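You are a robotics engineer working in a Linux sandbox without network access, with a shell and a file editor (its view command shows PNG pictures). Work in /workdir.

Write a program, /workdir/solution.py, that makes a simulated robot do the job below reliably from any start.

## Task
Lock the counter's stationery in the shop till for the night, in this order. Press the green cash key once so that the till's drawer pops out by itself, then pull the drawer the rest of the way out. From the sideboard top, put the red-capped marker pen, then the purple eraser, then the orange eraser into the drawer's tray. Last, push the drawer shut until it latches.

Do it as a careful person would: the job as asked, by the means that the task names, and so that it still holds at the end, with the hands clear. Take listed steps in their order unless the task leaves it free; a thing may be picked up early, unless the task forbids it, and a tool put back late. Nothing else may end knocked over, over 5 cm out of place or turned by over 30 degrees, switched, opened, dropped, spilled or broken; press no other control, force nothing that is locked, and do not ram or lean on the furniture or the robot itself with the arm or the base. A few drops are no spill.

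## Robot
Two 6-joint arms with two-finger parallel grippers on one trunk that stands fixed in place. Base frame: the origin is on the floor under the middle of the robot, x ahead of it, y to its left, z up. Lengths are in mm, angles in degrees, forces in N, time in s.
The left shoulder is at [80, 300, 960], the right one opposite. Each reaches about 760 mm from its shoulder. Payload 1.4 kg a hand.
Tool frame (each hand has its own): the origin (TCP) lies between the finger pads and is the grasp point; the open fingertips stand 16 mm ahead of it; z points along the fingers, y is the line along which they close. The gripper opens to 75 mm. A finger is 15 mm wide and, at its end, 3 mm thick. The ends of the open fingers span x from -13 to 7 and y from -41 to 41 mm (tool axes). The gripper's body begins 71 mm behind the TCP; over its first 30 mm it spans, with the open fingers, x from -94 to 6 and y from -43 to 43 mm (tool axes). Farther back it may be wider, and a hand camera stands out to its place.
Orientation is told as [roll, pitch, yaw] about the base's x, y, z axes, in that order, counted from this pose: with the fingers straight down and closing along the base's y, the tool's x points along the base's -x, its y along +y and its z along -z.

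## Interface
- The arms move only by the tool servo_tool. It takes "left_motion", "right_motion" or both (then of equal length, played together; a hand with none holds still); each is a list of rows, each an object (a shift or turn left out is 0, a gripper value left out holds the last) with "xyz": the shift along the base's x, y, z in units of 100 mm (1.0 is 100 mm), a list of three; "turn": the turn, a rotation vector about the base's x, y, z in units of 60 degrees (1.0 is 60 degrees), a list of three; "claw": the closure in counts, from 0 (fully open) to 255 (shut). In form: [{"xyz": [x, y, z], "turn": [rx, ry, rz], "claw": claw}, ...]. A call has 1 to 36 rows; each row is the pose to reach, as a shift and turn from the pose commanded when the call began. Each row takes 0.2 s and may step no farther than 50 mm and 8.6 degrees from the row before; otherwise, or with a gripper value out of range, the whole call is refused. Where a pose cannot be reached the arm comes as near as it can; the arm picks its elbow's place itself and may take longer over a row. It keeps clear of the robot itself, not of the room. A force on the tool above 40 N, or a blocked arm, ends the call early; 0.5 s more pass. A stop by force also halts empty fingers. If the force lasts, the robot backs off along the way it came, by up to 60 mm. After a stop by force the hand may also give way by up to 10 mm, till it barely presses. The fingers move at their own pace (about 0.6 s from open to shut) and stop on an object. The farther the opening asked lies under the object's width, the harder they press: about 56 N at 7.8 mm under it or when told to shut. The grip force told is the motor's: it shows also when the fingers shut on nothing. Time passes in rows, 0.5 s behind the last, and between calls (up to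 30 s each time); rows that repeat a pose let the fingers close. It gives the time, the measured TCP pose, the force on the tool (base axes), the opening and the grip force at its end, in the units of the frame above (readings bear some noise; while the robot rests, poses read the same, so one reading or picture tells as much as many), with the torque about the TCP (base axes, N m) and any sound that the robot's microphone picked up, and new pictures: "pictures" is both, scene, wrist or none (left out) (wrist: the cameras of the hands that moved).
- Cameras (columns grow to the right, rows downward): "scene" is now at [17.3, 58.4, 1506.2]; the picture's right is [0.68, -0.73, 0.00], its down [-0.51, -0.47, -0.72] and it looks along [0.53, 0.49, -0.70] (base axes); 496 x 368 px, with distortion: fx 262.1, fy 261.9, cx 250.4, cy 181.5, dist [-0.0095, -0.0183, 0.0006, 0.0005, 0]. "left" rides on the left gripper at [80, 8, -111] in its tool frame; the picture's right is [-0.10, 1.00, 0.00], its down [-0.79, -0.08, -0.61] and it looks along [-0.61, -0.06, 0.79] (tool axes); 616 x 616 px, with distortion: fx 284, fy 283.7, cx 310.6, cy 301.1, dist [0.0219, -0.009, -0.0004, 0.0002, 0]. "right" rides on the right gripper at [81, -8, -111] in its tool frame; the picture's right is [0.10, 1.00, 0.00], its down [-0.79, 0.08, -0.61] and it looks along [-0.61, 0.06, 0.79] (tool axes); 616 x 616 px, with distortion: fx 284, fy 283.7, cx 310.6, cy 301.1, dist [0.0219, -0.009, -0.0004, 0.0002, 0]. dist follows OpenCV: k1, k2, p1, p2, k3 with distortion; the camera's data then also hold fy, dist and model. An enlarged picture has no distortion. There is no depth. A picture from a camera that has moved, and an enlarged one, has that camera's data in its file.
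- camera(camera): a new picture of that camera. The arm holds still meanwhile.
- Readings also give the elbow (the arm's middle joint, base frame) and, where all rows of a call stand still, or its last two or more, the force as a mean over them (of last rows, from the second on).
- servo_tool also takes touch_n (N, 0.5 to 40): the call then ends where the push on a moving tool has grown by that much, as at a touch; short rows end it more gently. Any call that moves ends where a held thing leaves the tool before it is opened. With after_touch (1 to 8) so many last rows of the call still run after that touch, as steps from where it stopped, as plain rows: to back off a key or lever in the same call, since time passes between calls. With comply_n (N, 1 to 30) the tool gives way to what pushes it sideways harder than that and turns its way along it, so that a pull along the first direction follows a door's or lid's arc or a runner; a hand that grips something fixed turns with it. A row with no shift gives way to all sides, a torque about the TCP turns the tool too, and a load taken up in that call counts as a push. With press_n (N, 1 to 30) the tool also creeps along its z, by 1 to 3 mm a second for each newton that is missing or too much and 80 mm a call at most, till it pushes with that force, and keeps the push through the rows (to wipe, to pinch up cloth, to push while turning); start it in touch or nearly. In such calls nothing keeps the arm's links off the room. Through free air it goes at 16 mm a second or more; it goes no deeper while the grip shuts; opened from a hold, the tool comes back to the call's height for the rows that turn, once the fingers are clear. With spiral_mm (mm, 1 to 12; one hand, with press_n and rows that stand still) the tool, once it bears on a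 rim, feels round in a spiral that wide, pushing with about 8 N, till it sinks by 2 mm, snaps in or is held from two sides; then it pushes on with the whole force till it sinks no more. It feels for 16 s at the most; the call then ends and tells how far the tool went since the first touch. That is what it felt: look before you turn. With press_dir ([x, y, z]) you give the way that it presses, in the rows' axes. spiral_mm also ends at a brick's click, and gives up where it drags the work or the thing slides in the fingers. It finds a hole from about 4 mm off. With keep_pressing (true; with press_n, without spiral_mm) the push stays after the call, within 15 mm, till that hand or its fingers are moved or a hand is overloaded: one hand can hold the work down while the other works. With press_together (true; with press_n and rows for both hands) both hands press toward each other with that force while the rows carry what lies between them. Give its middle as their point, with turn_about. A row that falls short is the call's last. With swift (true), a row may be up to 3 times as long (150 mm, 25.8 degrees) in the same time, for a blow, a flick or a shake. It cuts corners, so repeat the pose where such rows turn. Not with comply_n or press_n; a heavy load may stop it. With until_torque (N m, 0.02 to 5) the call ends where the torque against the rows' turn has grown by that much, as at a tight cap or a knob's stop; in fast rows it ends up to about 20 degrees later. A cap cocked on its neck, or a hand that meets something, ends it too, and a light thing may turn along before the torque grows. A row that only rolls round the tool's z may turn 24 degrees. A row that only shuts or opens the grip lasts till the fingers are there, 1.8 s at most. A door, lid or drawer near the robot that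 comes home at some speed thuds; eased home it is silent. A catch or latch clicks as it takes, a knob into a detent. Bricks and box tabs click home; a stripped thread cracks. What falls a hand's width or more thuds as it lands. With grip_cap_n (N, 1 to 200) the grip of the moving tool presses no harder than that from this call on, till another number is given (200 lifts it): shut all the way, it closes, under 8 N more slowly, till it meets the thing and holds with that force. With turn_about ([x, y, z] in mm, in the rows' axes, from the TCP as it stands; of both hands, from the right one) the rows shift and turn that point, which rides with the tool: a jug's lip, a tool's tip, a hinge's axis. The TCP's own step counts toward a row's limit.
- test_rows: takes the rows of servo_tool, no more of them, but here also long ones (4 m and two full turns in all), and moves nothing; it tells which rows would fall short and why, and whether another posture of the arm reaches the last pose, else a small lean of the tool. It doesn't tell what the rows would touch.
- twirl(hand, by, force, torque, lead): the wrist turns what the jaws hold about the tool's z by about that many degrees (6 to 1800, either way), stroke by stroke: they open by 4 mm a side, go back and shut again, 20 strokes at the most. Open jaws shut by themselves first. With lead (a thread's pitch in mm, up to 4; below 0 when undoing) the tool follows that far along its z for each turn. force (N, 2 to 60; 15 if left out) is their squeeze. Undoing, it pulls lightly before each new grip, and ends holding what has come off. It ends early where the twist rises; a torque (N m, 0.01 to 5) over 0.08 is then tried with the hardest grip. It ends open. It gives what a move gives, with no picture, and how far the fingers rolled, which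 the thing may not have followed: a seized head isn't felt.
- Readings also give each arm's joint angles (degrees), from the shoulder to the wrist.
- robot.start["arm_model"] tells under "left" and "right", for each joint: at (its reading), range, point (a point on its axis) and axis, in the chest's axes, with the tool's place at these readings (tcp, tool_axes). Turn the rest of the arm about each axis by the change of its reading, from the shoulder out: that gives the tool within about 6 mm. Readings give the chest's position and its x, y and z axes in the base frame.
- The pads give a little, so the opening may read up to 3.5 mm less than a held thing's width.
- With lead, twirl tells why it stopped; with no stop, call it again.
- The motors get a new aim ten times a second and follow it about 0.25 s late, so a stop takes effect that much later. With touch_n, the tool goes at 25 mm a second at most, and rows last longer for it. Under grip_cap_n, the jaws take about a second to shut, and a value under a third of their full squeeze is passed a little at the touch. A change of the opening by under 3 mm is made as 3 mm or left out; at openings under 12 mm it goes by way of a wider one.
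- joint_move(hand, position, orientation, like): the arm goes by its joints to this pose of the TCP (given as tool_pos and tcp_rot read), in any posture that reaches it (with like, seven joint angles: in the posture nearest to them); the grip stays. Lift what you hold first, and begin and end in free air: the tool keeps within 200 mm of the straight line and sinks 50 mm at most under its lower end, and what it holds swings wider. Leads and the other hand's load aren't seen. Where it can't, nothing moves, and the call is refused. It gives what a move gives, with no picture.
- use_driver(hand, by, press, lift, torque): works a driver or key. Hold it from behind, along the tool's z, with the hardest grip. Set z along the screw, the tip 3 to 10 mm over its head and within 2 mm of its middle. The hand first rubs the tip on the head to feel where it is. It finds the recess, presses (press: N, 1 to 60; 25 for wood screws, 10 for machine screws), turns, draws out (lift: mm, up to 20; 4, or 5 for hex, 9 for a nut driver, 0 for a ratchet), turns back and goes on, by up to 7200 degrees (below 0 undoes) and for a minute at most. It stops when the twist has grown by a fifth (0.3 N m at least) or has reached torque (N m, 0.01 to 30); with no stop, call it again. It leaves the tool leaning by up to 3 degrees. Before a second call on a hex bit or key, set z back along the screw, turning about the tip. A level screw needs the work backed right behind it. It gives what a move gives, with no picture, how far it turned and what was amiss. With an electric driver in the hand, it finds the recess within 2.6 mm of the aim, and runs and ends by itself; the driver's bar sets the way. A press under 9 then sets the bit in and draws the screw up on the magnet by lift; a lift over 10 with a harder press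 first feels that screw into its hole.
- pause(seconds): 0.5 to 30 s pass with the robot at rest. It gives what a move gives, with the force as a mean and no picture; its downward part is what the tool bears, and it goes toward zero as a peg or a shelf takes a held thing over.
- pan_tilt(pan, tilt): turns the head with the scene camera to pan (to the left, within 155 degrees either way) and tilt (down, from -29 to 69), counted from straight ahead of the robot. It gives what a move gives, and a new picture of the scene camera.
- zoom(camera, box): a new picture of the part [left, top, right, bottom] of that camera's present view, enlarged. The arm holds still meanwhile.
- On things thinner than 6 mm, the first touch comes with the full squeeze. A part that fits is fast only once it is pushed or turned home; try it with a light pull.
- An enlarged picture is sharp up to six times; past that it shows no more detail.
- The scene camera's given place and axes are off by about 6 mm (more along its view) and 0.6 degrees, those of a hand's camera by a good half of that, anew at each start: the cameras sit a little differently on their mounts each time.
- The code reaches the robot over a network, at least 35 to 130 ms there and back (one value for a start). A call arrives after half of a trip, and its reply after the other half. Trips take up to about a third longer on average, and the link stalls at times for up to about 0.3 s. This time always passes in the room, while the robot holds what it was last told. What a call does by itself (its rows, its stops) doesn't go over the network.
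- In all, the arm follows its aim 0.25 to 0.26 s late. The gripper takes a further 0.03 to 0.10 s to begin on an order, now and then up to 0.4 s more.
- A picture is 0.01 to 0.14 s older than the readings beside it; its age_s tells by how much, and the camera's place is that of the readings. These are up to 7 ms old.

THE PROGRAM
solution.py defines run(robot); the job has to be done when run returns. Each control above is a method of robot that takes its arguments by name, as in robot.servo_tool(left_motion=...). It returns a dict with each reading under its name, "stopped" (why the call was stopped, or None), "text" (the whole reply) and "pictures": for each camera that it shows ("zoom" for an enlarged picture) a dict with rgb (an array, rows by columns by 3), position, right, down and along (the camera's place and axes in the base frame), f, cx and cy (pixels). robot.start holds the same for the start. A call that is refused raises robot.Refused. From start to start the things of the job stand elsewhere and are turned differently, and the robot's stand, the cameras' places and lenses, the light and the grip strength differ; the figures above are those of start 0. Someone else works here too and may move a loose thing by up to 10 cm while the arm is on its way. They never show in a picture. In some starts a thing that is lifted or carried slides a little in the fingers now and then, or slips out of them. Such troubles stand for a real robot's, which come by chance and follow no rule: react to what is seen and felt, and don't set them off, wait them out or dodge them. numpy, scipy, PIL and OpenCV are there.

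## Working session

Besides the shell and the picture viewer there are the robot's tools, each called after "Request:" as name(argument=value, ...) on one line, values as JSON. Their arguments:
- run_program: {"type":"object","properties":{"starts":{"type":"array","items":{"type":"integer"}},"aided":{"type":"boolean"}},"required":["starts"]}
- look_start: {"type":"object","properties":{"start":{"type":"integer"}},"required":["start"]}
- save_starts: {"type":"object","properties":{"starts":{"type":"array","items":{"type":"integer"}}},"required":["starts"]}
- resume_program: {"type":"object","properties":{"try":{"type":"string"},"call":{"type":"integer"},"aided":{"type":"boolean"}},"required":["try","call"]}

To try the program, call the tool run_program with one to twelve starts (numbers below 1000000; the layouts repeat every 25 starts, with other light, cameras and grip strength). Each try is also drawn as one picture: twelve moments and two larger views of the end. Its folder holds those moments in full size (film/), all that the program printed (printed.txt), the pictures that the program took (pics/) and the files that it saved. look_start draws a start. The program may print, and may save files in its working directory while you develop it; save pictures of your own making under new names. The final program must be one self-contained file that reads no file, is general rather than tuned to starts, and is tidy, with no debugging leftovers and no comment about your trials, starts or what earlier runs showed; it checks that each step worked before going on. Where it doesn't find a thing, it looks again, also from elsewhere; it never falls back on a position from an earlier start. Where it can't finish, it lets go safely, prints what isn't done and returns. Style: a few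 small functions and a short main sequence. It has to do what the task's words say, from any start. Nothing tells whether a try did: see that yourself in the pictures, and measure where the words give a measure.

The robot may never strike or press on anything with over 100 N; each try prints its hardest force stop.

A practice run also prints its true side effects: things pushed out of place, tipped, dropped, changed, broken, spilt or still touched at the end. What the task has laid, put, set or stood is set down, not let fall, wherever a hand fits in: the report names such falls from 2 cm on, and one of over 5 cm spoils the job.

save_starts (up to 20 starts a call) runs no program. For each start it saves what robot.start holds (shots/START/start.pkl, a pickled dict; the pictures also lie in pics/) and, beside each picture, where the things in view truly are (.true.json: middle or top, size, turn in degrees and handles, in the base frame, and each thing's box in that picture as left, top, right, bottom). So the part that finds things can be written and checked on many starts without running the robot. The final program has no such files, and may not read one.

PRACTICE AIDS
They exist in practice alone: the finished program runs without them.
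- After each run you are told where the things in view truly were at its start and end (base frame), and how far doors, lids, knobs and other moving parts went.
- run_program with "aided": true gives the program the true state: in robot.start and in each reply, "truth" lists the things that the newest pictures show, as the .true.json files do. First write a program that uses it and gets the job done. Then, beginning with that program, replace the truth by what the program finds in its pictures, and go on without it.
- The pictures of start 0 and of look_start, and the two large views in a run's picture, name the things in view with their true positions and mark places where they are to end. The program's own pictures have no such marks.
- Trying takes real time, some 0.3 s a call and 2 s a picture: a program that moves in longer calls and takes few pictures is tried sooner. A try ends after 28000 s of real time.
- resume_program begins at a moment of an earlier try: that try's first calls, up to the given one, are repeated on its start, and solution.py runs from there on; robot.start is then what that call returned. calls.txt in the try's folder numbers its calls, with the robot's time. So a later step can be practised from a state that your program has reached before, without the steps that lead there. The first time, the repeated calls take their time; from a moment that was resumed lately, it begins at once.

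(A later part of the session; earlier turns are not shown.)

```bash
cd /workdir && cat src/a_head.py src/b_kin.py src/c_world.py
```

```text
"""Lock the stationery in the shop till: open the drawer, put three things in, shut it.

The head camera finds the till and the things, a search over hand poses picks a hand and a way to
reach each place, the hand camera corrects the last stretch, and heights are found by touch.
Lengths are in mm and angles in degrees. A pose is (TCP position, tool axes) in the base frame.
"""
import itertools
from collections import namedtuple

import cv2
import numpy as np
from scipy.optimize import differential_evolution, minimize
from scipy.spatial.transform import Rotation

# The arms: heading, shoulder, elbow, wrist pitch, wrist yaw, roll.
SIDE = {'left': 1, 'right': -1}
UPPER_ARM, FOREARM, FOREARM_BEND, WRIST, HAND, CRANK = 264.0, 252.3, 13.76, 73.9, 166.4, 43.9
JOINT_RANGE = np.array([[-148, -88, 2, -88, -88, -118], [148, 118, 160, 88, 88, 118]])
LONGEST_SPAN = UPPER_ARM + FOREARM - 8
PARKED = np.array([128, 15, 72, 82, 0, 0])
UP = np.array([0.0, 0.0, 1.0])
DOWN = np.diag([-1.0, 1.0, -1.0])

# The hand in tool axes: a finger's outline (x, thickness, z) and the rest as balls (x, y, z, radius).
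FINGER = np.array([(6, 0, 16), (-4, 3, 16), (6, 3, 16), (6, 6, 0), (6, 12, -15), (6, 20, -30), (6, 28, -45),
                   (6, 28, -62), (-20, 6, 1), (-36, 12, -14), (-54, 20, -29), (-75, 26, -42), (-94, 28, -52),
                   (-22, 20, -30), (-20, 28, -47), (-48, 28, -47)], float)
PALM = np.array([(x, y, -74, 7) for x in (0, -30, -60, -88) for y in (-37, 37)]
                + [(0, 0, -74, 7), (-85, 0, -90, 14), (-44, 0, -105, 30), (-44, 0, -140, 32),
                   (-44, 0, -170, 42), (15, 0, -111, 7), (45, 0, -111, 7)], float)
FINGERTIP = np.array([2.0, 0.0, 16.0])
CAMERA, SIGHT = np.array([80.0, 0.0, -111.0]), np.array([-0.17, 0.0, 0.98])
PINCH = np.array([0.0, 0.0, 10.0])
FULL_OPENING, HOVER, NEAR = 75, 85, 40

# The till in its own axes: x into the till, y to its left, z up from the middle of its foot.
TOP_Z = 800.0
KEY_TOP, KEY_X, KEY_PITCH = 138, -70, 56
CASH_KEY = np.array([KEY_X, -2 * KEY_PITCH, KEY_TOP], float)
TRAVEL, FRONT_X, FRONT_THICKNESS, FRONT_BOTTOM, FRONT_TOP = 150, -182, 10, 11, 84
TRAY_X, TRAY_Y, TRAY_FLOOR = (-171, -61), 145, 16
SPACE_X, SPACE_Y, WALL_X = (-186, 130), (170, 560), 200

# Colours as (hue, its spread, least saturation), and what is looked for as convex parts of these colours.
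HUES = {'red': (-1, 14, 0.55), 'orange': (24, 10, 0.66), 'amber': (42, 12, 0.55), 'green': (130, 45, 0.22),
        'blue': (235, 35, 0.25), 'purple': (285, 36, 0.26)}
WHITES = {'white': (0.36, 151, 1.15, 1.65), 'ivory': (0.5, 85, 1.04, 1.16)}
Thing = namedtuple('Thing', 'size model')


def block(x, y, z):
    return np.array(list(itertools.product(x, y, z)), float)


def rod(x, radius):
    return np.array([(end, radius * np.cos(a), radius * np.sin(a)) for end in x for a in np.arange(12) * np.pi / 6])


def eraser(colour):
    return Thing((62, 22, 12), ((colour, block((-30, 8), (-11.3, 11.3), (-5.5, 5.5))),
                                ('white', block((8, 30), (-10.4, 10.4), (-5.7, 5.7))),
                                ('white', block((-30.5, -30), (-10, 10), (-5, 5)))))


KEYS = (('green', block((-18.6, 18.6), (-18.6, 18.6), (-8.5, 0))), ('amber', block((-18.6, 18.6), (37.4, 74.6), (-8.5, 0))))
KEY_ROW = KEYS + (('ivory', block((-18, 18), (94, 242), (-1, 0))),)
LAST_KEY = (('ivory', block((-18.3, 18.3), (-18.3, 18.3), (-4, 0))),)
PEN = Thing((135, 18, 18), (('red', rod((-67, -19), 9)), ('white', rod((-19, 60), 8.4)), ('red', rod((60, 67), 8.4))))
THINGS = {'marker pen': PEN, 'purple eraser': eraser('purple'), 'orange eraser': eraser('orange')}

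Sighting = namedtuple('Sighting', 'place yaw share')
Box = namedtuple('Box', 'centre half yaw margin')
Plan = namedtuple('Plan', 'cost hand values')
ROBOT_PLATE = Box(np.array([0.0, 0.0, 860.0]), np.array([175.0, 420.0, 45.0]), 0, 30)


class Failed(Exception):
    """A step of the job could not be done."""


# ---------------------------------------------------------------- geometry

def turn(axes, *angles):
    """Rotation(s) about the named moving axes, one after the other."""
    total = np.eye(3)
    for axis, angle in zip(axes, angles):
        cross = np.cross(np.eye(3), np.eye(3)['XYZ'.index(axis)])
        angle = np.radians(angle)[..., None, None]
        total = total @ (np.eye(3) + np.sin(angle) * cross + (1 - np.cos(angle)) * (cross @ cross))
    return total


def tool_axes(heading, tilt, lean):
    """Fingers tilted from straight down toward the heading, closing across it at a slope of lean."""
    return turn('ZXY', heading, lean, -tilt) @ DOWN


def wrap(angle, period=360):
    return (angle + period / 2) % period - period / 2


def box_corners(box, wider=0):
    return box.centre + (block((-1, 1), (-1, 1), (-1, 1)) * (box.half + wider)) @ turn('Z', box.yaw).T


def shoulder(hand):
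    return np.array([60.0, 300.0 * SIDE[hand], 960.0])


def forward(hand, joints):
    heading, upper, elbow, pitch, yaw, roll = np.moveaxis(joints, -1, 0)
    links = ((20, 90), (UPPER_ARM, upper), (FOREARM, upper + elbow - FOREARM_BEND), (WRIST, upper + elbow + pitch))
    wrist = shoulder(hand) + sum(length * turn('ZY', heading, angle)[..., 2] for length, angle in links)
    axes = turn('ZY', heading, upper + elbow + pitch) @ turn('XZ', yaw, roll)
    return wrist + axes @ [CRANK, 0, HAND], axes


def inverse(hand, place, axes):
    """Joint angles for the pose(s), and how far the elbow could still stretch."""
    x, y, z = np.moveaxis(place - axes @ [CRANK, 0, HAND] - shoulder(hand), -1, 0)
    heading = np.degrees(np.arctan2(y, x))
    local = turn('Z', -heading) @ axes
    pitch = np.arctan2(local[..., 0, 2], local[..., 2, 2]) % (2 * np.pi)
    yaw = -np.arcsin(np.clip(local[..., 1, 2], -1, 1))
    roll = np.arctan2(local[..., 1, 0], local[..., 1, 1])
    out, up = np.hypot(x, y) - 20 - WRIST * np.sin(pitch), z - WRIST * np.cos(pitch)
    span = np.hypot(out, up)
    elbow = np.arccos((np.clip(span, 50, LONGEST_SPAN) ** 2 - UPPER_ARM ** 2 - FOREARM ** 2) / (2 * UPPER_ARM * FOREARM))
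    upper = np.arctan2(out, up) - np.arctan2(FOREARM * np.sin(elbow), UPPER_ARM + FOREARM * np.cos(elbow))
    angles = np.degrees(np.stack([np.radians(heading), upper, elbow, pitch - upper - elbow, yaw, roll], -1))
    return angles + [0, 0, FOREARM_BEND, -FOREARM_BEND, 0, 0], LONGEST_SPAN - span


def carried(place, axes, points):
    """Points given in the axes of the pose(s), in the base frame."""
    return place[..., None, :] + points @ np.swapaxes(axes, -1, -2)


def finger_points(opening):
    right = FINGER + np.multiply.outer(opening, [[0, 0.5, 0]])
    return np.concatenate([right, right * [1, -1, 1]], -2)


def hand_balls(hand, place, axes, opening):
    """Centres and radii of balls that cover the fingers, the hand, its camera and the wrist.
    They swell toward the back, since the hand never stands at quite the angle that it reads."""
    palm = np.vstack([PALM, (80, 8 * SIDE[hand], -111, 13)])
    joints = inverse(hand, place, axes)[0]
    link = turn('ZY', joints[..., 0], joints[..., 1:4].sum(-1))
    wrist = carried(place - axes @ [CRANK, 0, HAND], link, np.array([(-70, 0, 0), (0, 0, -WRIST)]))
    centres = np.concatenate([carried(place, axes, finger_points(opening)), carried(place, axes, palm[:, :3]), wrist], -2)
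    return centres, np.r_[np.tile(0.04 * np.linalg.norm(FINGER - FINGERTIP, axis=1), 2), palm[:, 3] + 4, 45, 50]


def gaps(centres, radii, boxes):
    """The least distance from the balls to each box, as a share of the margin that it asks for."""
    x, y, z = np.moveaxis(centres, -1, 0).astype(np.float32)
    shares = []
    for centre, half, yaw, margin in boxes:
        cos, sin = float(np.cos(np.radians(yaw))), float(np.sin(np.radians(yaw)))
        dx, dy, dz = x - float(centre[0]), y - float(centre[1]), z - float(centre[2])
        a, b, c = (abs(d) - float(h) for d, h in zip((cos * dx + sin * dy, cos * dy - sin * dx, dz), half))
        outside = np.sqrt(np.maximum(a, 0) ** 2 + np.maximum(b, 0) ** 2 + np.maximum(c, 0) ** 2)
        shares.append((outside + np.minimum(np.maximum(np.maximum(a, b), c), 0) - radii).min(-1) / margin)
    return np.stack(shares, -1)


def penalty(share):
    """Nothing while a margin is kept, a little as it shrinks and much when it is all but gone."""
    return 2 * np.clip(1 - share, 0, 1) ** 2 + 30 * np.maximum(0.2 - share, 0)


def strain(hand, place, axes, opening, boxes, floor=TOP_Z):
    """How near the pose(s) are to the arm's limits, to the boxes and, fingers apart, to the floor."""
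    joints, stretch = inverse(hand, place, axes)
    room = np.minimum(joints - JOINT_RANGE[0], JOINT_RANGE[1] - joints).min(-1)
    centres, radii = hand_balls(hand, place, axes, opening)
    height = (centres[..., 2] - radii)[..., 2 * len(FINGER):].min(-1) - floor
    return (penalty(stretch / 20) + penalty(room / 15) + penalty(height / 25)
            + penalty(gaps(centres, radii, boxes + [ROBOT_PLATE])).sum(-1))


def search(cost, bounds, hands=SIDE, sectors=1):
    """The hand and the values within the bounds for which cost(hand, *values) is least.
    The first value's range is searched sector by sector."""
    plans = []
    for hand, sector in itertools.product(hands, itertools.pairwise(np.linspace(*bounds[0], sectors + 1))):
        best = differential_evolution(lambda values: cost(hand, *values), [sector] + bounds[1:], popsize=14, tol=0,
                                      maxiter=10 * len(bounds), strategy='randtobest1bin', recombination=0.9,
                                      vectorized=True, updating='deferred', polish=False, seed=0)
        plans.append(Plan(best.fun, hand, best.x))
    return min(plans)


# ---------------------------------------------------------------- what stands on the sideboard

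class Counter:
    """The till's place, its drawer, and the boxes that the hands have to keep off."""

    def __init__(self, origin, yaw):
        self.origin, self.yaw, self.axes = origin, yaw, turn('Z', yaw)
        self.drawer = 0.0
        self.things, self.stowed = {}, set()
        self.clutter = []

    def at(self, x, y, z):
        return self.origin + np.stack(np.broadcast_arrays(x, y, z), -1) @ self.axes.T

    def local(self, point):
        return (point - self.origin) @ self.axes

    def box(self, x, y, z, margin=20):
        return Box(self.at(np.mean(x), np.mean(y), np.mean(z)), np.ptp([x, y, z], axis=1) / 2, self.yaw, margin)

    def till(self):
        """Foot, key deck, the keys but the cash key, display, and the wall behind."""
        return [self.box((-170, 170), (-165, 165), (0, 90)), self.box((-150, 165), (-155, 155), (90, 125), 15),
                self.box((-90, -50), (-76, 132), (125, KEY_TOP)), self.box((50, 165), (-155, 155), (125, 205)),
                self.box((WALL_X, 1000), (-1000, 1000), (0, 1000))]

    def cash_key(self):
        return self.box((-90, -50), (-132, -92), (125, KEY_TOP))

    def drawer_front(self, out):
        return self.box((FRONT_X - out, FRONT_X + FRONT_THICKNESS - out), (-163, 163), (0, FRONT_TOP))

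    def drawer_walls(self, out):
        """The tray's two sides, and the part of the drawer behind it."""
        front, back = TRAY_X[0] - out, TRAY_X[1] - out
        return [self.box((front, back), (side * TRAY_Y, side * (TRAY_Y + 7)), (0, 66)) for side in (1, -1)] + [
            self.box((back, TRAY_X[1]), (-TRAY_Y - 7, TRAY_Y + 7), (0, 66))]

    def tray(self):
        return self.box(np.subtract(TRAY_X, self.drawer), (-TRAY_Y, TRAY_Y), (TRAY_FLOOR, 60))

    def slide_drawer(self, out):
        for name in self.stowed:
            box = self.things[name]
            self.things[name] = box._replace(centre=box.centre - (out - self.drawer) * self.axes[:, 0])
        self.drawer = out

    def note(self, name, box):
        """Remember where the thing lies, and whether both of its ends are in the tray."""
        ends = box.centre + np.outer([-1, 1], turn('Z', box.yaw)[:, 0]) * (box.half[0] - 10)
        inside = np.all(abs((ends - self.tray().centre) @ self.axes)[:, :2] < self.tray().half[:2] + 6)
        self.things[name] = box
        self.stowed = self.stowed | {name} if inside else self.stowed - {name}

    def loose(self, but=None):
        return self.clutter + [box for name, box in self.things.items() if name != but]

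    def everything(self, but=None):
        return (self.till() + [self.cash_key(), self.drawer_front(self.drawer)] + self.drawer_walls(self.drawer)
                + self.loose(but))


# ---------------------------------------------------------------- choosing the hand's poses

def by_tip(tip, axes):
    return tip - axes @ FINGERTIP, axes


def backed_off(pose, distance=50):
    """The pose from which to come in: above it and a little behind."""
    place, axes = pose
    way = UP - 0.4 * axes[..., 2]
    return place + distance * way / np.linalg.norm(way, axis=-1, keepdims=True), axes


def plan_press(counter):
    """Shut fingertips on the cash key, with room for the key's stroke and the drawer's jump."""
    boxes = counter.till() + counter.loose() + [counter.box((FRONT_X - TRAVEL, -170), (-163, 163), (0, FRONT_TOP))]

    def pose(heading, tilt, roll, dx, dy):
        axes = tool_axes(heading, tilt, 0) @ turn('Z', roll)
        return by_tip(counter.at(*CASH_KEY) + np.stack([dx, dy, 0 * dx], -1), axes)

    def cost(hand, heading, tilt, roll, dx, dy):
        place, axes = pose(heading, tilt, roll, dx, dy)
        return (strain(hand, place - 3 * UP, axes, 0, boxes) + strain(hand, *backed_off((place, axes)), 0, boxes)
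                + ((tilt - 25) / 60) ** 2 + (roll / 150) ** 2 + (dx ** 2 + dy ** 2) / 10 ** 2)

    plan = search(cost, [(-120, 120), (0, 80), (-110, 110), (-9, 9), (-9, 9)])
    return plan, pose(*plan.values)


def plan_pull(counter, opening):
    """Fingers astride the top edge of the drawer's front."""
    def pose(out, y, heading, tilt, lean):
        axes = tool_axes(counter.yaw + 90 * np.sign(heading), tilt, lean)
        return by_tip(counter.at(FRONT_X + FRONT_THICKNESS / 2 - out, y, FRONT_TOP - 25), axes)

    def cost(hand, y, heading, tilt, lean):
        return (sum(strain(hand, *pose(out, y, heading, tilt, lean), opening, counter.till() + counter.drawer_walls(out))
                    for out in (counter.drawer, TRAVEL))
                + strain(hand, *backed_off(pose(counter.drawer, y, heading, tilt, lean)), opening, counter.till())
                + (y / 120) ** 2 + ((tilt - 10) / 40) ** 2 + (lean / 8) ** 2)

    plan = search(cost, [(-110, 110), (-1, 1), (-10, 45), (-12, 12)])
    return plan, pose(counter.drawer, *plan.values)


def plan_push(counter):
    """Shut fingertips against the drawer's face, from wide open to a little past shut."""
    boxes = counter.till()[1:] + counter.loose()

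    def pose(out, y, swivel, tilt, roll):
        return by_tip(counter.at(FRONT_X - out, y, 50), tool_axes(counter.yaw + swivel, tilt, 0) @ turn('Z', roll))

    def cost(hand, y, swivel, tilt, roll):
        return (sum(strain(hand, *pose(out, y, swivel, tilt, roll), 0, boxes, TOP_Z - 20) for out in (counter.drawer + 40, -25))
                + (y / 120) ** 2 + (swivel / 25) ** 2 + ((tilt - 55 + abs(roll) / 6) / 10) ** 2 + (roll / 120) ** 2)

    plan = search(cost, [(-110, 110), (-35, 35), (35, 65), (-100, 100)])
    return plan, pose(counter.drawer, *plan.values)


def plan_look(counter, point):
    """A hand's camera over the point, looking down as steeply as it can."""
    def pose(heading, tilt, distance):
        axes = tool_axes(heading, tilt, 0)
        return point - axes @ CAMERA - distance[..., None] * (axes @ SIGHT), axes

    def cost(hand, heading, tilt, distance):
        return (strain(hand, *pose(heading, tilt, distance), FULL_OPENING, counter.everything(), TOP_Z + 100)
                + ((tilt + 10) / 30) ** 2 + ((distance - 260) / 60) ** 2)

    plan = search(cost, [(-120, 120), (-10, 50), (230, 330)])
    return plan, pose(*plan.values)


Grasp = namedtuple('Grasp', 'pose opening width load cost')


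def resting(pinch, axes, points, floor):
    """The pose with the pinch over that place and the lowest of the tool's points on the floor."""
    place = pinch - axes @ PINCH
    return place + np.multiply.outer(floor - carried(place, axes, points)[..., 2].min(-1), UP), axes


def grasp_on(lying, heading, tilt, lean, shift, spare):
    """A pinch across a thing or, if it is short enough, from end to end; it turns in line with the jaws."""
    length, breadth, height = 2 * lying.half
    endwise = (abs(wrap(heading - lying.yaw, 180)) > 55) & (length < FULL_OPENING - 10)
    skew = wrap(heading - lying.yaw - 90 * endwise, 180)
    along, width = np.where(endwise, breadth, length), np.where(endwise, length, breadth)
    offset = shift * (along / 2 - 8)
    axes = tool_axes(heading, tilt, lean)
    pinch = lying.centre + turn('Z', heading - skew)[..., 0] * offset[..., None]
    pose = resting(pinch, axes, finger_points(width), lying.centre[2] - height / 2)
    outline = block(np.linspace(-1, 1, 7), (-1, 1), (-1, 1)) * lying.half
    middle = pinch - turn('Z', heading)[..., 0] * offset[..., None]
    load = (carried(middle, turn('Z', heading + 90 * endwise), outline) - pose[0][..., None, :]) @ axes
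    slant = np.radians(np.minimum(abs(skew), 60))
    opening = np.minimum(width / np.cos(slant) + 12 * np.tan(slant) + spare, FULL_OPENING)
    cost = ((tilt - 10) / 60) ** 2 + (lean * width / 220) ** 2 + (skew / np.where(endwise, 10, 16)) ** 2
    cost += (shift / 0.6) ** 2 + 2.5 * endwise + ((36 - spare) / 18) ** 2
    return Grasp(pose, opening, width, load, cost)


def laid_at(counter, grasp, floor, x, y, heading, tilt, lean):
    """The pose that rests the held thing on the floor with its middle at x, y of the till."""
    axes = tool_axes(heading, tilt, lean)
    pinch = counter.at(x, y, 0) + (axes @ (PINCH - grasp.load.mean(-2))[..., None])[..., 0]
    return resting(pinch, axes, np.concatenate([grasp.load, finger_points(grasp.width)], -2), floor)


def screening(lying, pose, boxes):
    """How much the boxes come between the hand's camera and the thing: 0 for a clear view, about 1 for none."""
    sight = lying.centre + (carried(*pose, CAMERA[None]) - lying.centre) * np.linspace(0.2, 0.9, 8)[:, None]
    return np.clip(0.6 - gaps(sight, 0, boxes).min(-1), 0, 1.2)


def lookouts(hand, lying, grasp, boxes):
    """A pose above the grasp from which the hand's camera sees the thing and, if it does so too, a nearer one."""
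    (place, axes), near = backed_off(grasp.pose, HOVER), backed_off(grasp.pose, NEAR)
    shifts = block(range(-60, 61, 20), range(-60, 61, 20), (0, 20, 40))
    costs = (strain(hand, place + shifts, axes, grasp.opening, boxes) + 8 * screening(lying, (place + shifts, axes), boxes)
             + (shifts ** 2).sum(1) / 70 ** 2)
    return [(place + shifts[costs.argmin()], axes)] + ([near] if screening(lying, near, boxes) < 0.35 else [])


def taking_cost(hand, lying, grasp, boxes):
    floor, poses = lying.centre[2] - lying.half[2], [backed_off(grasp.pose, distance) for distance in (0, 25, 50)]
    return (grasp.cost + 1.5 * screening(lying, poses[-1], boxes)
            + sum(strain(hand, *pose, grasp.opening, boxes, floor) for pose in poses) / 2)


def laying_cost(hand, grasp, pose, floor, boxes):
    load = carried(*pose, grasp.load)
    fall = load[..., 2].mean(-1) - floor - np.ptp(carried(*grasp.pose, grasp.load)[..., 2], axis=-1) / 2
    footprints = [Box(box.centre, box.half + 30 * UP, box.yaw, box.margin + 10) for box in boxes]
    return ((fall / 10) ** 2 + penalty(gaps(load, 0, footprints)).sum(-1)
            + sum(strain(hand, *p, np.minimum(grasp.width + 14, FULL_OPENING), boxes, floor)
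                  for p in (pose, (pose[0] + 45 * UP, pose[1]), (pose[0] + 90 * UP, pose[1]))) / 2)


GRASP_BOUNDS = [(-170, 170), (-20, 58), (-20, 20), (-1, 1), (9, 36)]
LAY_BOUNDS = [(-170, 170), (-20, 55), (-25, 25)]


def tray_site(counter):
    """The first thing goes toward the front and the second to the back right, which leaves room for the third."""
    middle = np.mean(TRAY_X) - counter.drawer
    best_x, best_y, x_range, y_range = ((-25, 0, 18, 500), (25, -70, 25, 60), (0, 0, 60, 500))[len(counter.stowed)]

    def cost(x, y):
        return ((x - middle - best_x) / x_range) ** 2 + ((y - best_y) / y_range) ** 2

    return TOP_Z + TRAY_FLOOR, [(middle - 30, middle + 30), (-110, 110)], cost


def handy_site(counter):
    """The sideboard beside the till, best where a hand reaches both it and the tray with ease."""
    tray = counter.at(np.mean(TRAY_X) - counter.drawer, 60, 0)

    def stretch(x, y):
        return np.min([sum(np.maximum(np.linalg.norm((place - shoulder(hand))[..., :2], axis=-1) - 500, 0)
                           for place in (counter.at(x, y, 0), tray)) for hand in SIDE], 0) / 25

    return TOP_Z, [(-145, -40), (225, 420)], stretch


def plan_carry(counter, name, site, missed):
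    """A grasp and a place to lay the thing, chosen together since the grasp limits the laying.
    Grasps like those of the plans that have missed are avoided."""
    lying, boxes = counter.things[name], counter.everything(but=name)
    floor, area, site_cost = site

    def cost(hand, *values):
        grasp = grasp_on(lying, *values[:5])
        pose = laid_at(counter, grasp, floor, *values[5:])
        alike = sum(np.exp(-(((np.transpose(values[:3]) - plan.values[:3]) / 12) ** 2).sum(-1))
                    for plan in missed if plan.hand == hand)
        return (taking_cost(hand, lying, grasp, boxes) + laying_cost(hand, grasp, pose, floor, boxes)
                + site_cost(*values[5:7]) + (values[9] / 20) ** 2 + 2 * alike)

    near = [hand for hand in SIDE if np.linalg.norm(lying.centre - shoulder(hand)) < 760] or SIDE
    return search(cost, GRASP_BOUNDS + area + LAY_BOUNDS, near, sectors=4)
```

```bash
cd /workdir && cat src/d_vision.py
```

```text
# ---------------------------------------------------------------- seeing

def ramp(values, start, end):
    return np.clip((values - start) / (end - start), 0, 1)


class View:
    """A picture without distortion, its camera, and how much each pixel looks like each colour."""

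    def __init__(self, picture, shift=0):
        self.origin = np.array(picture['position'], float) + shift
        self.axes = np.array([picture[name] for name in ('right', 'down', 'along')], float)
        self.lens = np.array([[picture['f'], 0, picture['cx']], [0, picture.get('fy', picture['f']), picture['cy']], [0, 0, 1]])
        rgb = cv2.undistort(picture['rgb'], self.lens, np.array(picture.get('dist', np.zeros(5)), float))
        rgb = cv2.GaussianBlur(rgb.astype(np.float32) / 255, (0, 0), 0.7)
        hue, saturation, value = cv2.split(cv2.cvtColor(rgb, cv2.COLOR_RGB2HSV))
        self.redness = np.log((rgb[..., 0] + 0.02) / (rgb[..., 1] + 0.02))
        self.colours, self.hidden = {}, np.zeros(hue.shape, bool)
        for name, (middle, spread, least) in HUES.items():
            likeness = (ramp(abs(wrap(hue - middle)), spread + 3, spread - 3) * ramp(value, 0.06, 0.14)
                        * ramp(saturation, least - 0.07, least + 0.07))
            self.colours[name] = cv2.morphologyEx(likeness, cv2.MORPH_CLOSE, np.ones((5, 5)))
        for name, (most, window, dim, bright) in WHITES.items():
            around = cv2.medianBlur(np.uint8(255 * rgb[..., 2]), window) / 255
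            self.colours[name] = (ramp(saturation, most + 0.06, most - 0.06)
                                  * ramp((rgb[..., 2] + 0.03) / (around + 0.03), dim, bright))

    def pixels(self, points):
        seen = (points - self.origin) @ self.axes.T @ self.lens.T
        return seen[..., :2] / np.maximum(seen[..., 2:], 20)

    def sample(self, image, grid):
        """The image's values where it shows this grid of points."""
        return cv2.remap(image.astype(np.float32), self.pixels(grid).astype(np.float32), None, cv2.INTER_LINEAR)

    def paint(self, solids):
        """A picture that holds at each pixel the number, from 1 on, of the convex solid seen there."""
        canvas = np.zeros(self.redness.shape, np.uint8)
        for index in np.argsort([-np.linalg.norm(points.mean(0) - self.origin) for points in solids]):
            cv2.fillConvexPoly(canvas, cv2.convexHull(np.int32(16 * self.pixels(solids[index]))), int(index) + 1, shift=4)
        return canvas

    def agreement(self, model, place, yaw):
        """For each part of the model, how many pixels it covers there and how many of them have its colour."""
        axes = turn('Z', yaw)
        canvas = self.paint([carried(place, axes, points) for _, points in model])
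        left, top, width, height = cv2.boundingRect(canvas)
        window = np.s_[top:top + height, left:left + width]
        masks = [(canvas[window] == index + 1, self.colours[colour][window]) for index, (colour, _) in enumerate(model)]
        return np.array([(mask.sum(), likeness[mask].sum()) for mask, likeness in masks]).T

    def spill(self, model, place, yaw):
        """How much of the model's hues lies just outside it, where there should be none."""
        covered = self.paint([carried(place, turn('Z', yaw), points) for _, points in model])
        ring = (cv2.dilate(covered, np.ones((17, 17))) > 0) & (cv2.dilate(covered, np.ones((7, 7))) == 0) & ~self.hidden
        return max(self.colours[colour][ring].sum() * (colour in HUES) for colour, _ in model) / (ring.sum() + 1)

    def hide(self, box):
        """What lies behind this box may have any colour."""
        self.hidden = self.paint([box_corners(box)]) > 0
        for likeness in self.colours.values():
            likeness[self.hidden] = 0.45

    def rays_to(self, colour):
        """The directions from the camera to the largest patches of that colour."""
        _, _, stats, middles = cv2.connectedComponentsWithStats(np.uint8(self.colours[colour] > 0.5))
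        areas = stats[:, cv2.CC_STAT_AREA]
        rays = [np.linalg.solve(self.lens, [*middles[label], 1]) @ self.axes
                for label in np.argsort(-areas)[:20] if label and areas[label] > 15]
        return [ray / np.linalg.norm(ray) for ray in rays]


def fit(view, model, start, expected, doubt):
    """Move the model's x, y, z and yaw until its colours lie on the picture's, but not far beyond their doubt."""
    weights = np.array([0.5 if colour == 'white' else 1 for colour, _ in model])
    scale = view.agreement(model, start[:3], start[3])[0] @ weights + 1

    def misfit(values):
        covered, agreeing = view.agreement(model, values[:3], values[3])
        return (covered / 2 - agreeing) @ weights / scale + 0.015 * np.sum(((values - expected) / doubt) ** 2)

    for reach in (6, 2):
        simplex = np.vstack([start, start + np.diag(np.minimum(doubt, reach))])
        start = minimize(misfit, start, method='Nelder-Mead', options={'initial_simplex': simplex, 'xatol': 0.1, 'fatol': 1e-3}).x
    covered, agreeing = view.agreement(model, start[:3], start[3])
    colours = np.array([colour for colour, _ in model])
    parts = [colours == colour for colour in colours if colour != 'white'] + [...]
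    share = min(agreeing[part].sum() / (covered[part].sum() + 10) for part in parts)
    return Sighting(start[:3], start[3], share - view.spill(model, start[:3], start[3]))


def best_of(sightings, least):
    return max((seen for seen in sightings if seen.share > least), key=lambda seen: seen.share, default=None)


def find(view, model, height, allowed, least=0.55, rise=0.1):
    """The model, lying at this height at any allowed patch of its first colour; None if it isn't there."""
    colour, lead = model[0][0], model[0][1].mean(0)

    def share(guess):
        covered, agreeing = view.agreement(model, guess[:3], guess[3])
        return (agreeing / (covered + 30)).sum() - 2 * view.spill(model, guess[:3], guess[3])

    spots = [view.origin + ray * (height + lead[2] - view.origin[2]) / ray[2] for ray in view.rays_to(colour) if ray[2] < 0]
    guesses = [max((np.r_[spot - turn('Z', yaw) @ lead, yaw] for yaw in range(-180, 180, 15)), key=share)
               for spot in spots if allowed(spot)]
    return best_of((fit(view, model, guess, guess, np.array([50, 50, rise, 50]))
                    for guess in sorted(guesses, key=share)[-2:]), least)


def find_near(view, model, place, yaw, doubt):
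    """The model close to where it is expected, as a hand's camera has it; None if it isn't there."""
    colour, lead = model[0][0], place + turn('Z', yaw) @ model[0][1].mean(0) - view.origin
    shifts = [ray * np.linalg.norm(lead) - lead for ray in view.rays_to(colour)]
    return best_of((fit(view, model, np.r_[place + shift, yaw], np.r_[place, yaw], np.array([doubt, doubt, doubt, 4]))
                    for shift in shifts if np.linalg.norm(shift) < 3 * doubt), 0.4)


def till_at(view, key):
    """The till with its cash key as sighted, and by how much the camera must be higher than it is said to be
    for the row of keys to have its length. None if the row's last key isn't there."""
    first, last = (key.place + steps * KEY_PITCH * turn('Z', key.yaw)[:, 1] for steps in (0.5, 4))
    last = fit(view, LAST_KEY, np.r_[last, key.yaw], np.r_[last, key.yaw], np.array([20, 20, 0.1, 2]))
    row = last.place - first
    scale, yaw = 3.5 * KEY_PITCH / np.linalg.norm(row), np.degrees(np.arctan2(-row[0], row[1]))
    if last.share < 0.5 or abs(scale - 1) > 0.08:
        return None
    x, y, z = view.origin + scale * (first - view.origin) - turn('Z', yaw) @ (CASH_KEY + [0, KEY_PITCH / 2, 0])
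    return Counter(np.array([x, y, TOP_Z]), yaw), TOP_Z - z


def drawer_opening(view, counter):
    """How far the drawer is out: below its grey front the picture turns brown across the whole width."""
    outs = np.arange(-25.0, TRAVEL + 30)
    strip = view.sample(view.redness, counter.at(FRONT_X - outs[:, None], np.linspace(-150, 150, 76), FRONT_BOTTOM))
    profile = np.percentile(strip, 15, axis=1)
    rise = np.convolve(profile, np.r_[np.ones(7), 0, -np.ones(7)] / 7, 'valid')
    first = np.argmax(rise > 0.7 * rise.max())
    return outs[7 + first + rise[first:first + 7].argmax()] if rise.max() > 0.07 else None


def clutter(view, counter, known):
    """Boxes round whatever else is not bare wood. What the picture allows to be tall is taken for a cash box,
    with a handle on its lid and a key in its front."""
    x, y = np.mgrid[SPACE_X[0]:SPACE_X[1]:2, SPACE_Y[0]:SPACE_Y[1]:2]
    wood = np.median(view.sample(view.redness, counter.at(x, y, 0))[x < 0])
    solids = [box_corners(box, 3) for box in counter.till() + known]
    other = (view.redness < wood - 0.07) & (view.colours['blue'] < 0.1) & (view.paint(solids) == 0)

    def patches(height, least):
        mask = np.all([view.sample(other, counter.at(x, y, z)) > 0.5 for z in (0, height)], axis=0)
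        mask = cv2.morphologyEx(np.uint8(mask), cv2.MORPH_CLOSE, np.ones((3, 3)))
        count, labels = cv2.connectedComponents(cv2.morphologyEx(mask, cv2.MORPH_OPEN, np.ones((least, least))))
        return [np.percentile([x[labels == label], y[labels == label]], [0, 100], axis=1).T for label in range(1, count)]

    boxes = [counter.box(xs, ys, (0, 2), 4) for xs, ys in patches(0, 5)]
    for xs, ys in patches(66, 19):
        boxes += [counter.box(xs + [-8, 60], ys, (0, 77)), counter.box(xs[0] + [50, 100], ys + [55, -55], (0, 102)),
                  counter.box(xs[0] + [-44, 0], ys.mean() + [-16, 12], (0, 48))]
    return boxes


class Head:
    """The head camera. Its given place is a little off; shift makes up for that."""

    def __init__(self, robot):
        self.robot, self.shift, self.picture = robot, np.zeros(3), robot.start['pictures']['scene']

    def turn(self, pan, tilt):
        self.picture = self.robot.pan_tilt(pan=float(pan), tilt=float(tilt))['pictures']['scene']
        return View(self.picture, self.shift)

    def face(self, point):
        x, y, z = point - self.picture['position']
        self.turn(*np.degrees([np.arctan2(y, x), np.arctan2(-z, np.hypot(x, y))]))

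    def zoom(self, point, radius):
        view = View(self.picture, self.shift)
        half = np.array([4 / 3, 1]) * radius * self.picture['f'] / ((point - view.origin) @ view.axes[2])
        box = np.clip([view.pixels(point) - half, view.pixels(point) + half], 0, view.redness.shape[::-1])
        return View(self.robot.zoom(camera='scene', box=box.astype(int).ravel().tolist())['pictures']['zoom'], self.shift)
```

```bash
cd /workdir && cat src/e_arm.py src/f_job.py src/z_dev.py
```

```text
# ---------------------------------------------------------------- moving an arm

def turn_between(axes, target):
    return Rotation.from_matrix(target @ axes.T).as_rotvec(degrees=True)


def turned(axes, vector):
    return Rotation.from_rotvec(vector, degrees=True).as_matrix() @ axes


def between(pose, target, step=30):
    """Poses on the straight way to the target, a row's length apart."""
    shift, twist = target[0] - pose[0], turn_between(pose[1], target[1])
    count = int(max(np.linalg.norm(shift) / step, np.linalg.norm(twist) / 7)) + 1
    return [(pose[0] + share * shift, turned(pose[1], share * twist)) for share in np.arange(1, count + 1) / count]


def joint_path(hand, stops):
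    """Poses on the way through these joint angles, a row's length apart."""
    poses = []
    for start, end in itertools.pairwise(stops):
        place, axes = forward(hand, np.linspace(start, end, 21))
        rows = max(np.linalg.norm(np.diff(place, axis=0), axis=1).max() / 45,
                   max(np.linalg.norm(turn_between(a, b)) for a, b in itertools.pairwise(axes)) / 8) * 20
        poses += zip(*forward(hand, np.linspace(start, end, int(rows) + 2)[1:]))
    return poses


class Arm:
    """One arm. Its joints are soft, so the pose it is aimed at and the pose it reads are kept apart."""

    def __init__(self, robot, hand):
        self.robot, self.hand, self.reply = robot, hand, robot.start
        self.aim, self.error = self.pose, np.zeros(3)

    @property
    def pose(self):
        axes = Rotation.from_euler('xyz', self.reply[f'{self.hand}_tcp_rot'], degrees=True).as_matrix() @ DOWN
        return np.array(self.reply[f'{self.hand}_tool_pos']), axes

    @property
    def opening(self):
        return self.reply[f'{self.hand}_gripper_width']

    @property
    def holding(self):
        return self.opening > 5 and self.reply[f'{self.hand}_grasp_force'] > 10

    @property
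    def clicked(self):
        return 'click' in str(self.reply.get('heard'))

    def play(self, poses, opening=None):
        """Go through the poses; False if the robot ended the move early."""
        for first in range(0, len(poses), 20):
            part = [forward(self.hand, np.clip(inverse(self.hand, *pose)[0], *JOINT_RANGE))
                    for pose in poses[first:first + 20]]
            rows = [{'xyz': ((place - self.aim[0]) / 100).tolist(), 'turn': (turn_between(self.aim[1], axes) / 60).tolist()}
                    for place, axes in part]
            if opening is not None:
                rows[0]['claw'] = int(255 * (1 - min(opening / FULL_OPENING, 1)))
            self.reply = self.robot.servo_tool(**{f'{self.hand}_motion': rows})
            self.aim = self.pose if self.reply['stopped'] else part[-1]
            log(self)  #DEV
            if self.reply['stopped']:
                return False
        return True

    def grip(self, opening):
        self.play([self.aim], opening)

    def line(self, pose, step=30):
        return self.play(between(self.aim, pose, step))

    def shift(self, vector, step=30):
        return self.line((self.aim[0] + vector, self.aim[1]), step)

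    def feel(self, through, way, lag, beyond):
        """Creep along the line through that point, and at most so far beyond it, until something clicks or holds
        the tool back by lag more than the joints' friction does. Tells how far short of the point it ended."""
        friction = abs(way[2]) * np.linalg.norm((through - shoulder(self.hand))[:2]) / 45
        before = np.inf
        while (short := (through - self.pose[0]) @ way) > -beyond:
            if (self.aim[0] - self.pose[0]) @ way > friction + lag + np.clip(short - 3, 0, 8):
                break
            aside = np.clip(0.6 * (through - self.pose[0] - short * way), -2.5, 2.5) * (before - short > 2)
            before = short
            if not self.play([(self.aim[0] + 4 * way + aside, self.aim[1])]) or self.clicked:
                break
        return (through - self.pose[0]) @ way

    def lower(self, pose, lag, beyond):
        """Come down to the pose, the last stretch by feel."""
        self.line((pose[0] + 12 * UP, pose[1]), 15)
        return self.feel(pose[0], -UP, lag, beyond)

    def travel(self, pose, boxes, opening=None, load=np.empty((0, 3))):
        """Swing to the pose by the joints, leaning back from the shoulder as far as it takes to pass over the boxes."""
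        start, end = (inverse(self.hand, *p)[0] for p in (self.aim, pose))
        width = self.opening if opening is None else max(opening, self.opening)
        boxes = boxes + [ROBOT_PLATE, Box(np.array([0, 0, TOP_Z - 500]), np.array([2000, 2000, 500]), 0, 20)]

        def stops(first, second):
            back = np.array([0, -1, 0, 0, 0, 0])
            return [start] + [q + lift * back for q, lift in ((start, first), (end, second)) if lift] + [end]

        def cost(lifts):
            joints = np.vstack([np.linspace(a, b, 30) for a, b in itertools.pairwise(stops(*lifts))])
            place, axes = forward(self.hand, joints)
            centres, radii = hand_balls(self.hand, place, axes, width)
            share = gaps(np.concatenate([centres, carried(place, axes, load)], 1), np.r_[radii, np.zeros(len(load))], boxes)
            wanted = np.minimum(np.minimum(share[0], share[-1]), 1.5)
            return np.maximum(wanted - share.min(0), 0).sum() + sum(lifts) / 150

        lifts = min(itertools.product((0, 4, 8, 14, 22, 32), repeat=2), key=cost)
        print('   travel', lifts, round(cost(lifts) - sum(lifts) / 150, 2))  #DEV
        return self.play(joint_path(self.hand, stops(*lifts)), opening)

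    def park(self, boxes):
        """Out to the side and clear of the head camera's view."""
        pose = forward(self.hand, PARKED * [SIDE[self.hand], 1, 1, 1, 1, 1])
        if np.linalg.norm(self.pose[0] - pose[0]) > 50:
            self.line(backed_off(self.aim, 40))
            self.travel(pose, boxes)
            if np.linalg.norm(self.pose[0] - pose[0]) > 10 or np.linalg.norm(turn_between(self.pose[1], pose[1])) > 3:
                self.aim = self.pose

    def view(self):
        return View(self.robot.camera(camera=self.hand)['pictures'][self.hand])


# ---------------------------------------------------------------- the job

class Job:
    """The robot's arms and head, and what they have found out about the counter."""

    def __init__(self, robot):
        self.robot, self.head, self.counter = robot, Head(robot), None
        self.arms = {hand: Arm(robot, hand) for hand in SIDE}

    def park(self, but=None):
        for hand, arm in self.arms.items():
            if hand != but:
                arm.park(self.counter.everything() if self.counter else [])

    def bring(self, hand, pose, opening):
        """That arm at the pose, with the other one out of its way."""
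        self.park(but=hand)
        self.arms[hand].travel(pose, self.counter.everything(), opening)
        return self.arms[hand]

    def spot(self, name, view, in_drawer, rise=0.1):
        """Note where the thing lies if the view shows it, in the drawer or else on the sideboard."""
        def allowed(point):
            x, y, _ = self.counter.local(point)
            if in_drawer:
                return FRONT_X - 15 < x + self.counter.drawer < FRONT_X + self.counter.drawer + 15 and abs(y) < TRAY_Y + 30
            return x > SPACE_X[0] - 15 and y > SPACE_Y[0]

        size, model = THINGS[name]
        seen = find(view, model, TOP_Z + TRAY_FLOOR * in_drawer + size[2] / 2, allowed, 0.45, rise)
        if seen:
            self.counter.note(name, Box(seen.place, np.array(size) / 2, seen.yaw, 10))
            print('   seen', name, self.counter.local(seen.place), round(seen.yaw), round(seen.share, 2), 'base', seen.place)  #DEV
        return seen is not None

    def survey(self):
        """With both arms out of the way, see how far the drawer is out and where the things lie."""
        counter = self.counter
        self.park()
        for radius in (180, 260):
            drawer = self.head.zoom(counter.at(-240, 0, 50), radius)
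            if (out := drawer_opening(drawer, counter)) is not None:
                break
        else:
            raise Failed('the drawer cannot be made out')
        counter.slide_drawer(float(np.clip(out, 0, TRAVEL)))
        print('SURVEY drawer', out)  #DEV
        drawer.hide(counter.drawer_front(counter.drawer))
        top = self.head.zoom(counter.at(-50, 340, 0), 200)
        counter.things = {name: counter.things[name] for name in counter.stowed}
        for name in THINGS:
            if not self.spot(name, top, False) and counter.drawer > TRAVEL / 2:
                self.spot(name, drawer, True)
        counter.clutter = clutter(top, counter, list(counter.things.values()))

    def locate(self, name):
        """Where the head camera has missed the thing, look for it from above with a hand's camera."""
        counter = self.counter
        tray_x = np.mean(TRAY_X) - counter.drawer
        for x, y in ((tray_x, 60), (tray_x, -60), (40, 220), (-110, 270), (-110, 420), (-110, 570)):
            if name not in counter.things:
                plan, pose = plan_look(counter, counter.at(x, y, 0))
                print('LOOK', name, plan)  #DEV
                self.spot(name, self.bring(plan.hand, pose, FULL_OPENING).view(), x == tray_x, 8)
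        if name not in counter.things:
            raise Failed(f'the {name} is nowhere to be seen')


def close_in(arm, poses, model, place, yaw, doubt):
    """Look at the model from each pose, which tells the arm's error there. False if a look misses it."""
    for pose in poses:
        arm.line((pose[0] + arm.error, pose[1]))
        seen = find_near(arm.view(), model, place + arm.error, yaw, doubt)
        print('   close_in', 40 if pose is poses[-1] else 85, seen and (seen.place - place, round(wrap(seen.yaw - yaw), 1), round(seen.share, 2)))  #DEV
        if seen is None:
            return False
        arm.error, doubt = seen.place - place, 6
    return True


def find_till(job):
    """Find the till by its row of keys."""
    head = job.head
    for arm in job.arms.values():
        arm.shift(60 * UP)
    job.park()
    for pan, tilt in (job.robot.start['head pan, tilt'], (0, 40), (45, 40), (-45, 40), (90, 40), (-90, 40)):
        key = find(head.turn(pan, tilt), KEY_ROW, TOP_Z + KEY_TOP, lambda spot: np.hypot(*spot[:2]) < 1100, 0.25)
        if key:
            rough = Counter(key.place - turn('Z', key.yaw) @ CASH_KEY, key.yaw)
            head.face(rough.at(-130, 130, 0))
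            view = head.zoom(rough.at(-90, 0, 125), 145)
            key = find(view, KEYS, TOP_Z + KEY_TOP, lambda spot: True, 0.6)
            if key and (till := till_at(view, key)):
                job.counter, head.shift = till[0], head.shift + till[1] * UP
                print('TILL', job.counter.origin, job.counter.yaw, till[1])  #DEV
                return job.survey()
    raise Failed('no till in sight')


def press_key(job):
    """Press the cash key until it clicks. The hand's view of the key also tells how far off the head camera is."""
    counter = job.counter
    for _ in range(5):
        plan, pose = plan_press(counter)
        print('PRESS', plan)  #DEV
        arm = job.bring(plan.hand, backed_off(pose, HOVER), 0)
        if not close_in(arm, [backed_off(pose, HOVER), backed_off(pose, NEAR)], KEYS, counter.at(*CASH_KEY), counter.yaw, 15):
            find_till(job)
            counter = job.counter
            continue
        error, arm.error = arm.error, arm.error * UP
        counter.origin[:2] += error[:2]
        job.head.shift[:2] += error[:2]
        if np.hypot(*error[:2]) > 10:
            continue
        short = arm.lower((pose[0] + error, pose[1]), 28, 30)
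        print('   pressed', short, arm.clicked)  #DEV
        clicked, counter.drawer = arm.clicked, TRAVEL
        arm.shift(-5 * UP)
        arm.line(backed_off(pose, 30))
        job.survey()
        if counter.drawer > 25:
            return
        if clicked:
            break
    raise Failed('the drawer did not pop out')


def pull_drawer(job):
    """Take the drawer by the top edge of its front and pull it to its stop."""
    counter = job.counter
    for _ in range(4):
        plan, pose = plan_pull(counter, 60)
        print('PULL', plan)  #DEV
        arm, way = job.bring(plan.hand, backed_off(pose, HOVER), 60), -counter.axes[:, 0]
        if arm.lower(pose, 2, 0) < 10:
            arm.grip(0)
        print('   gripped', arm.opening, arm.pose[0] - pose[0])  #DEV
        if arm.holding:
            end = arm.pose[0] + (TRAVEL - counter.drawer) * way
            arm.shift(max(TRAVEL - counter.drawer - 10, 0) * way, 12)
            short = arm.feel(end, way, 14, 30)
            print('   pulled', short)  #DEV
            counter.slide_drawer(TRAVEL)
            arm.line(arm.pose)
        arm.grip(40)
        arm.shift(30 * UP)
        job.survey()
        if counter.drawer > TRAVEL - 10:
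            return
    raise Failed('the drawer does not come fully out')


def set_down(job, arm, name, grasp, pose, highest):
    """Carry the thing to the pose and let go once it rests there, unless it is held up higher than that."""
    above = (pose[0] + 100 * UP, pose[1])
    arm.travel(above, job.counter.everything(but=name), load=grasp.load)
    if arm.holding:
        short = arm.lower((pose[0] + 8 * UP, pose[1]), 0, 30) + 8
        print('   laid', short, arm.pose[0] - pose[0])  #DEV
        if short < highest:
            arm.grip(arm.opening + 14)
        arm.line(above, 20)


def carry(job, name, plan, site, unseen_too):
    """Pick the thing up and lay it at the site; whatever cannot be laid there goes back where it was."""
    lying = job.counter.things[name]
    grasp = grasp_on(lying, *plan.values[:5])
    looks = lookouts(plan.hand, lying, grasp, job.counter.everything(but=name))
    print('   looks', len(looks), looks[0][0] - backed_off(grasp.pose, HOVER)[0])  #DEV
    arm = job.bring(plan.hand, looks[0], grasp.opening)
    if not close_in(arm, looks, THINGS[name].model, lying.centre, lying.yaw, 9) and not unseen_too:
        return
    taken = (grasp.pose[0] + arm.error, grasp.pose[1])
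    arm.line(backed_off(taken, NEAR if len(looks) > 1 else HOVER))
    short = arm.lower(taken, 3, 20)
    if short < 18:
        arm.grip(0)
    print('   touched', short, arm.pose[0] - taken[0], 'width', arm.opening)  #DEV
    if not grasp.width - 12 < arm.opening < grasp.width + 4:
        arm.grip(grasp.opening)
    arm.line(backed_off(taken), 15)
    try:
        if arm.holding:
            place, axes = laid_at(job.counter, grasp, site[0], *plan.values[5:])
            set_down(job, arm, name, grasp, (place + arm.error / 2, axes), 30)
    finally:
        if arm.holding:
            set_down(job, arm, name, grasp, taken, np.inf)


def fill_tray(job):
    """Put the things in the tray in their order; one that lies awkwardly is first moved to a handier place."""
    counter, tried, moved = job.counter, [], set()
    for _ in range(24):
        name = next((name for name in THINGS if name not in counter.stowed), None)
        if name is None:
            return
        if name not in counter.things:
            job.locate(name)
            continue
        if counter.drawer < TRAVEL - 20:
            pull_drawer(job)
            continue
        centre, site = counter.things[name].centre, tray_site(counter)
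        missed = [plan for place, plan in tried if np.linalg.norm(place - centre) < 15]
        plan = plan_carry(counter, name, site, missed)
        print('CARRY', name, plan)  #DEV
        if plan.cost > 4 and name not in moved:
            detour = plan_carry(counter, name, handy_site(counter), missed)
            print('  detour', detour)  #DEV
            if detour.cost + 2 < plan.cost:
                plan, site = detour, handy_site(counter)
                moved.add(name)
        if plan.cost > 40:
            raise Failed(f'the {name} cannot be reached safely')
        carry(job, name, plan, site, unseen_too=bool(missed))
        tried.append((centre, plan))
        job.survey()
    raise Failed(f'the {name} does not end up in the tray')


def shut_drawer(job):
    """Push the drawer's front with shut fingers until the latch clicks and the drawer stays in."""
    counter = job.counter
    for _ in range(3):
        plan, (place, axes) = plan_push(counter)
        print('PUSH', plan)  #DEV
        way = counter.axes[:, 0]
        arm = job.bring(plan.hand, (place - 35 * way + 70 * UP, axes), 0)
        arm.lower((place - 35 * way, axes), 2, 0)
        arm.shift((35 + counter.drawer - 20) * way, 15)
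        short = arm.feel(place + counter.drawer * way, way, 45, 30)
        print('   pushed', short, arm.clicked)  #DEV
        arm.shift(-60 * way)
        job.survey()
        if counter.drawer < 8:
            return
    raise Failed('the drawer does not latch')


def run(robot):
    job = Job(robot)
    steps = [find_till, press_key, pull_drawer, fill_tray, shut_drawer]
    try:
        while steps:
            steps[0](job)
            steps.pop(0)
    except (Failed, robot.Refused) as trouble:
        print(f"Stopped: {trouble}. Not done: {', '.join(step.__name__.replace('_', ' ') for step in steps)}.")
        job.park()
np.set_printoptions(suppress=True, precision=1, linewidth=250)
import builtins
def print(*a):
    if str(a[0]).startswith('Stopped'): builtins.print(*a)
    with open('log.txt', 'a') as f: builtins.print(*a, file=f)
KNOWN = ('t:', 'left_', 'right_', 'chest', 'head pan', 'heard')
def log(a):
    r = a.reply
    extra = [l for l in r['text'].split('\n') if l.strip() and not l.startswith(KNOWN)]
    print(f"      .{r['t']:.0f}s {a.hand[0]} at {a.pose[0]} err {a.pose[0] - a.aim[0]} {np.linalg.norm(turn_between(a.aim[1], a.pose[1])):.1f} F {r[a.hand + '_ft_force']} w {a.opening}", r['stopped'] or '', r.get('heard', ''), *extra)
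```

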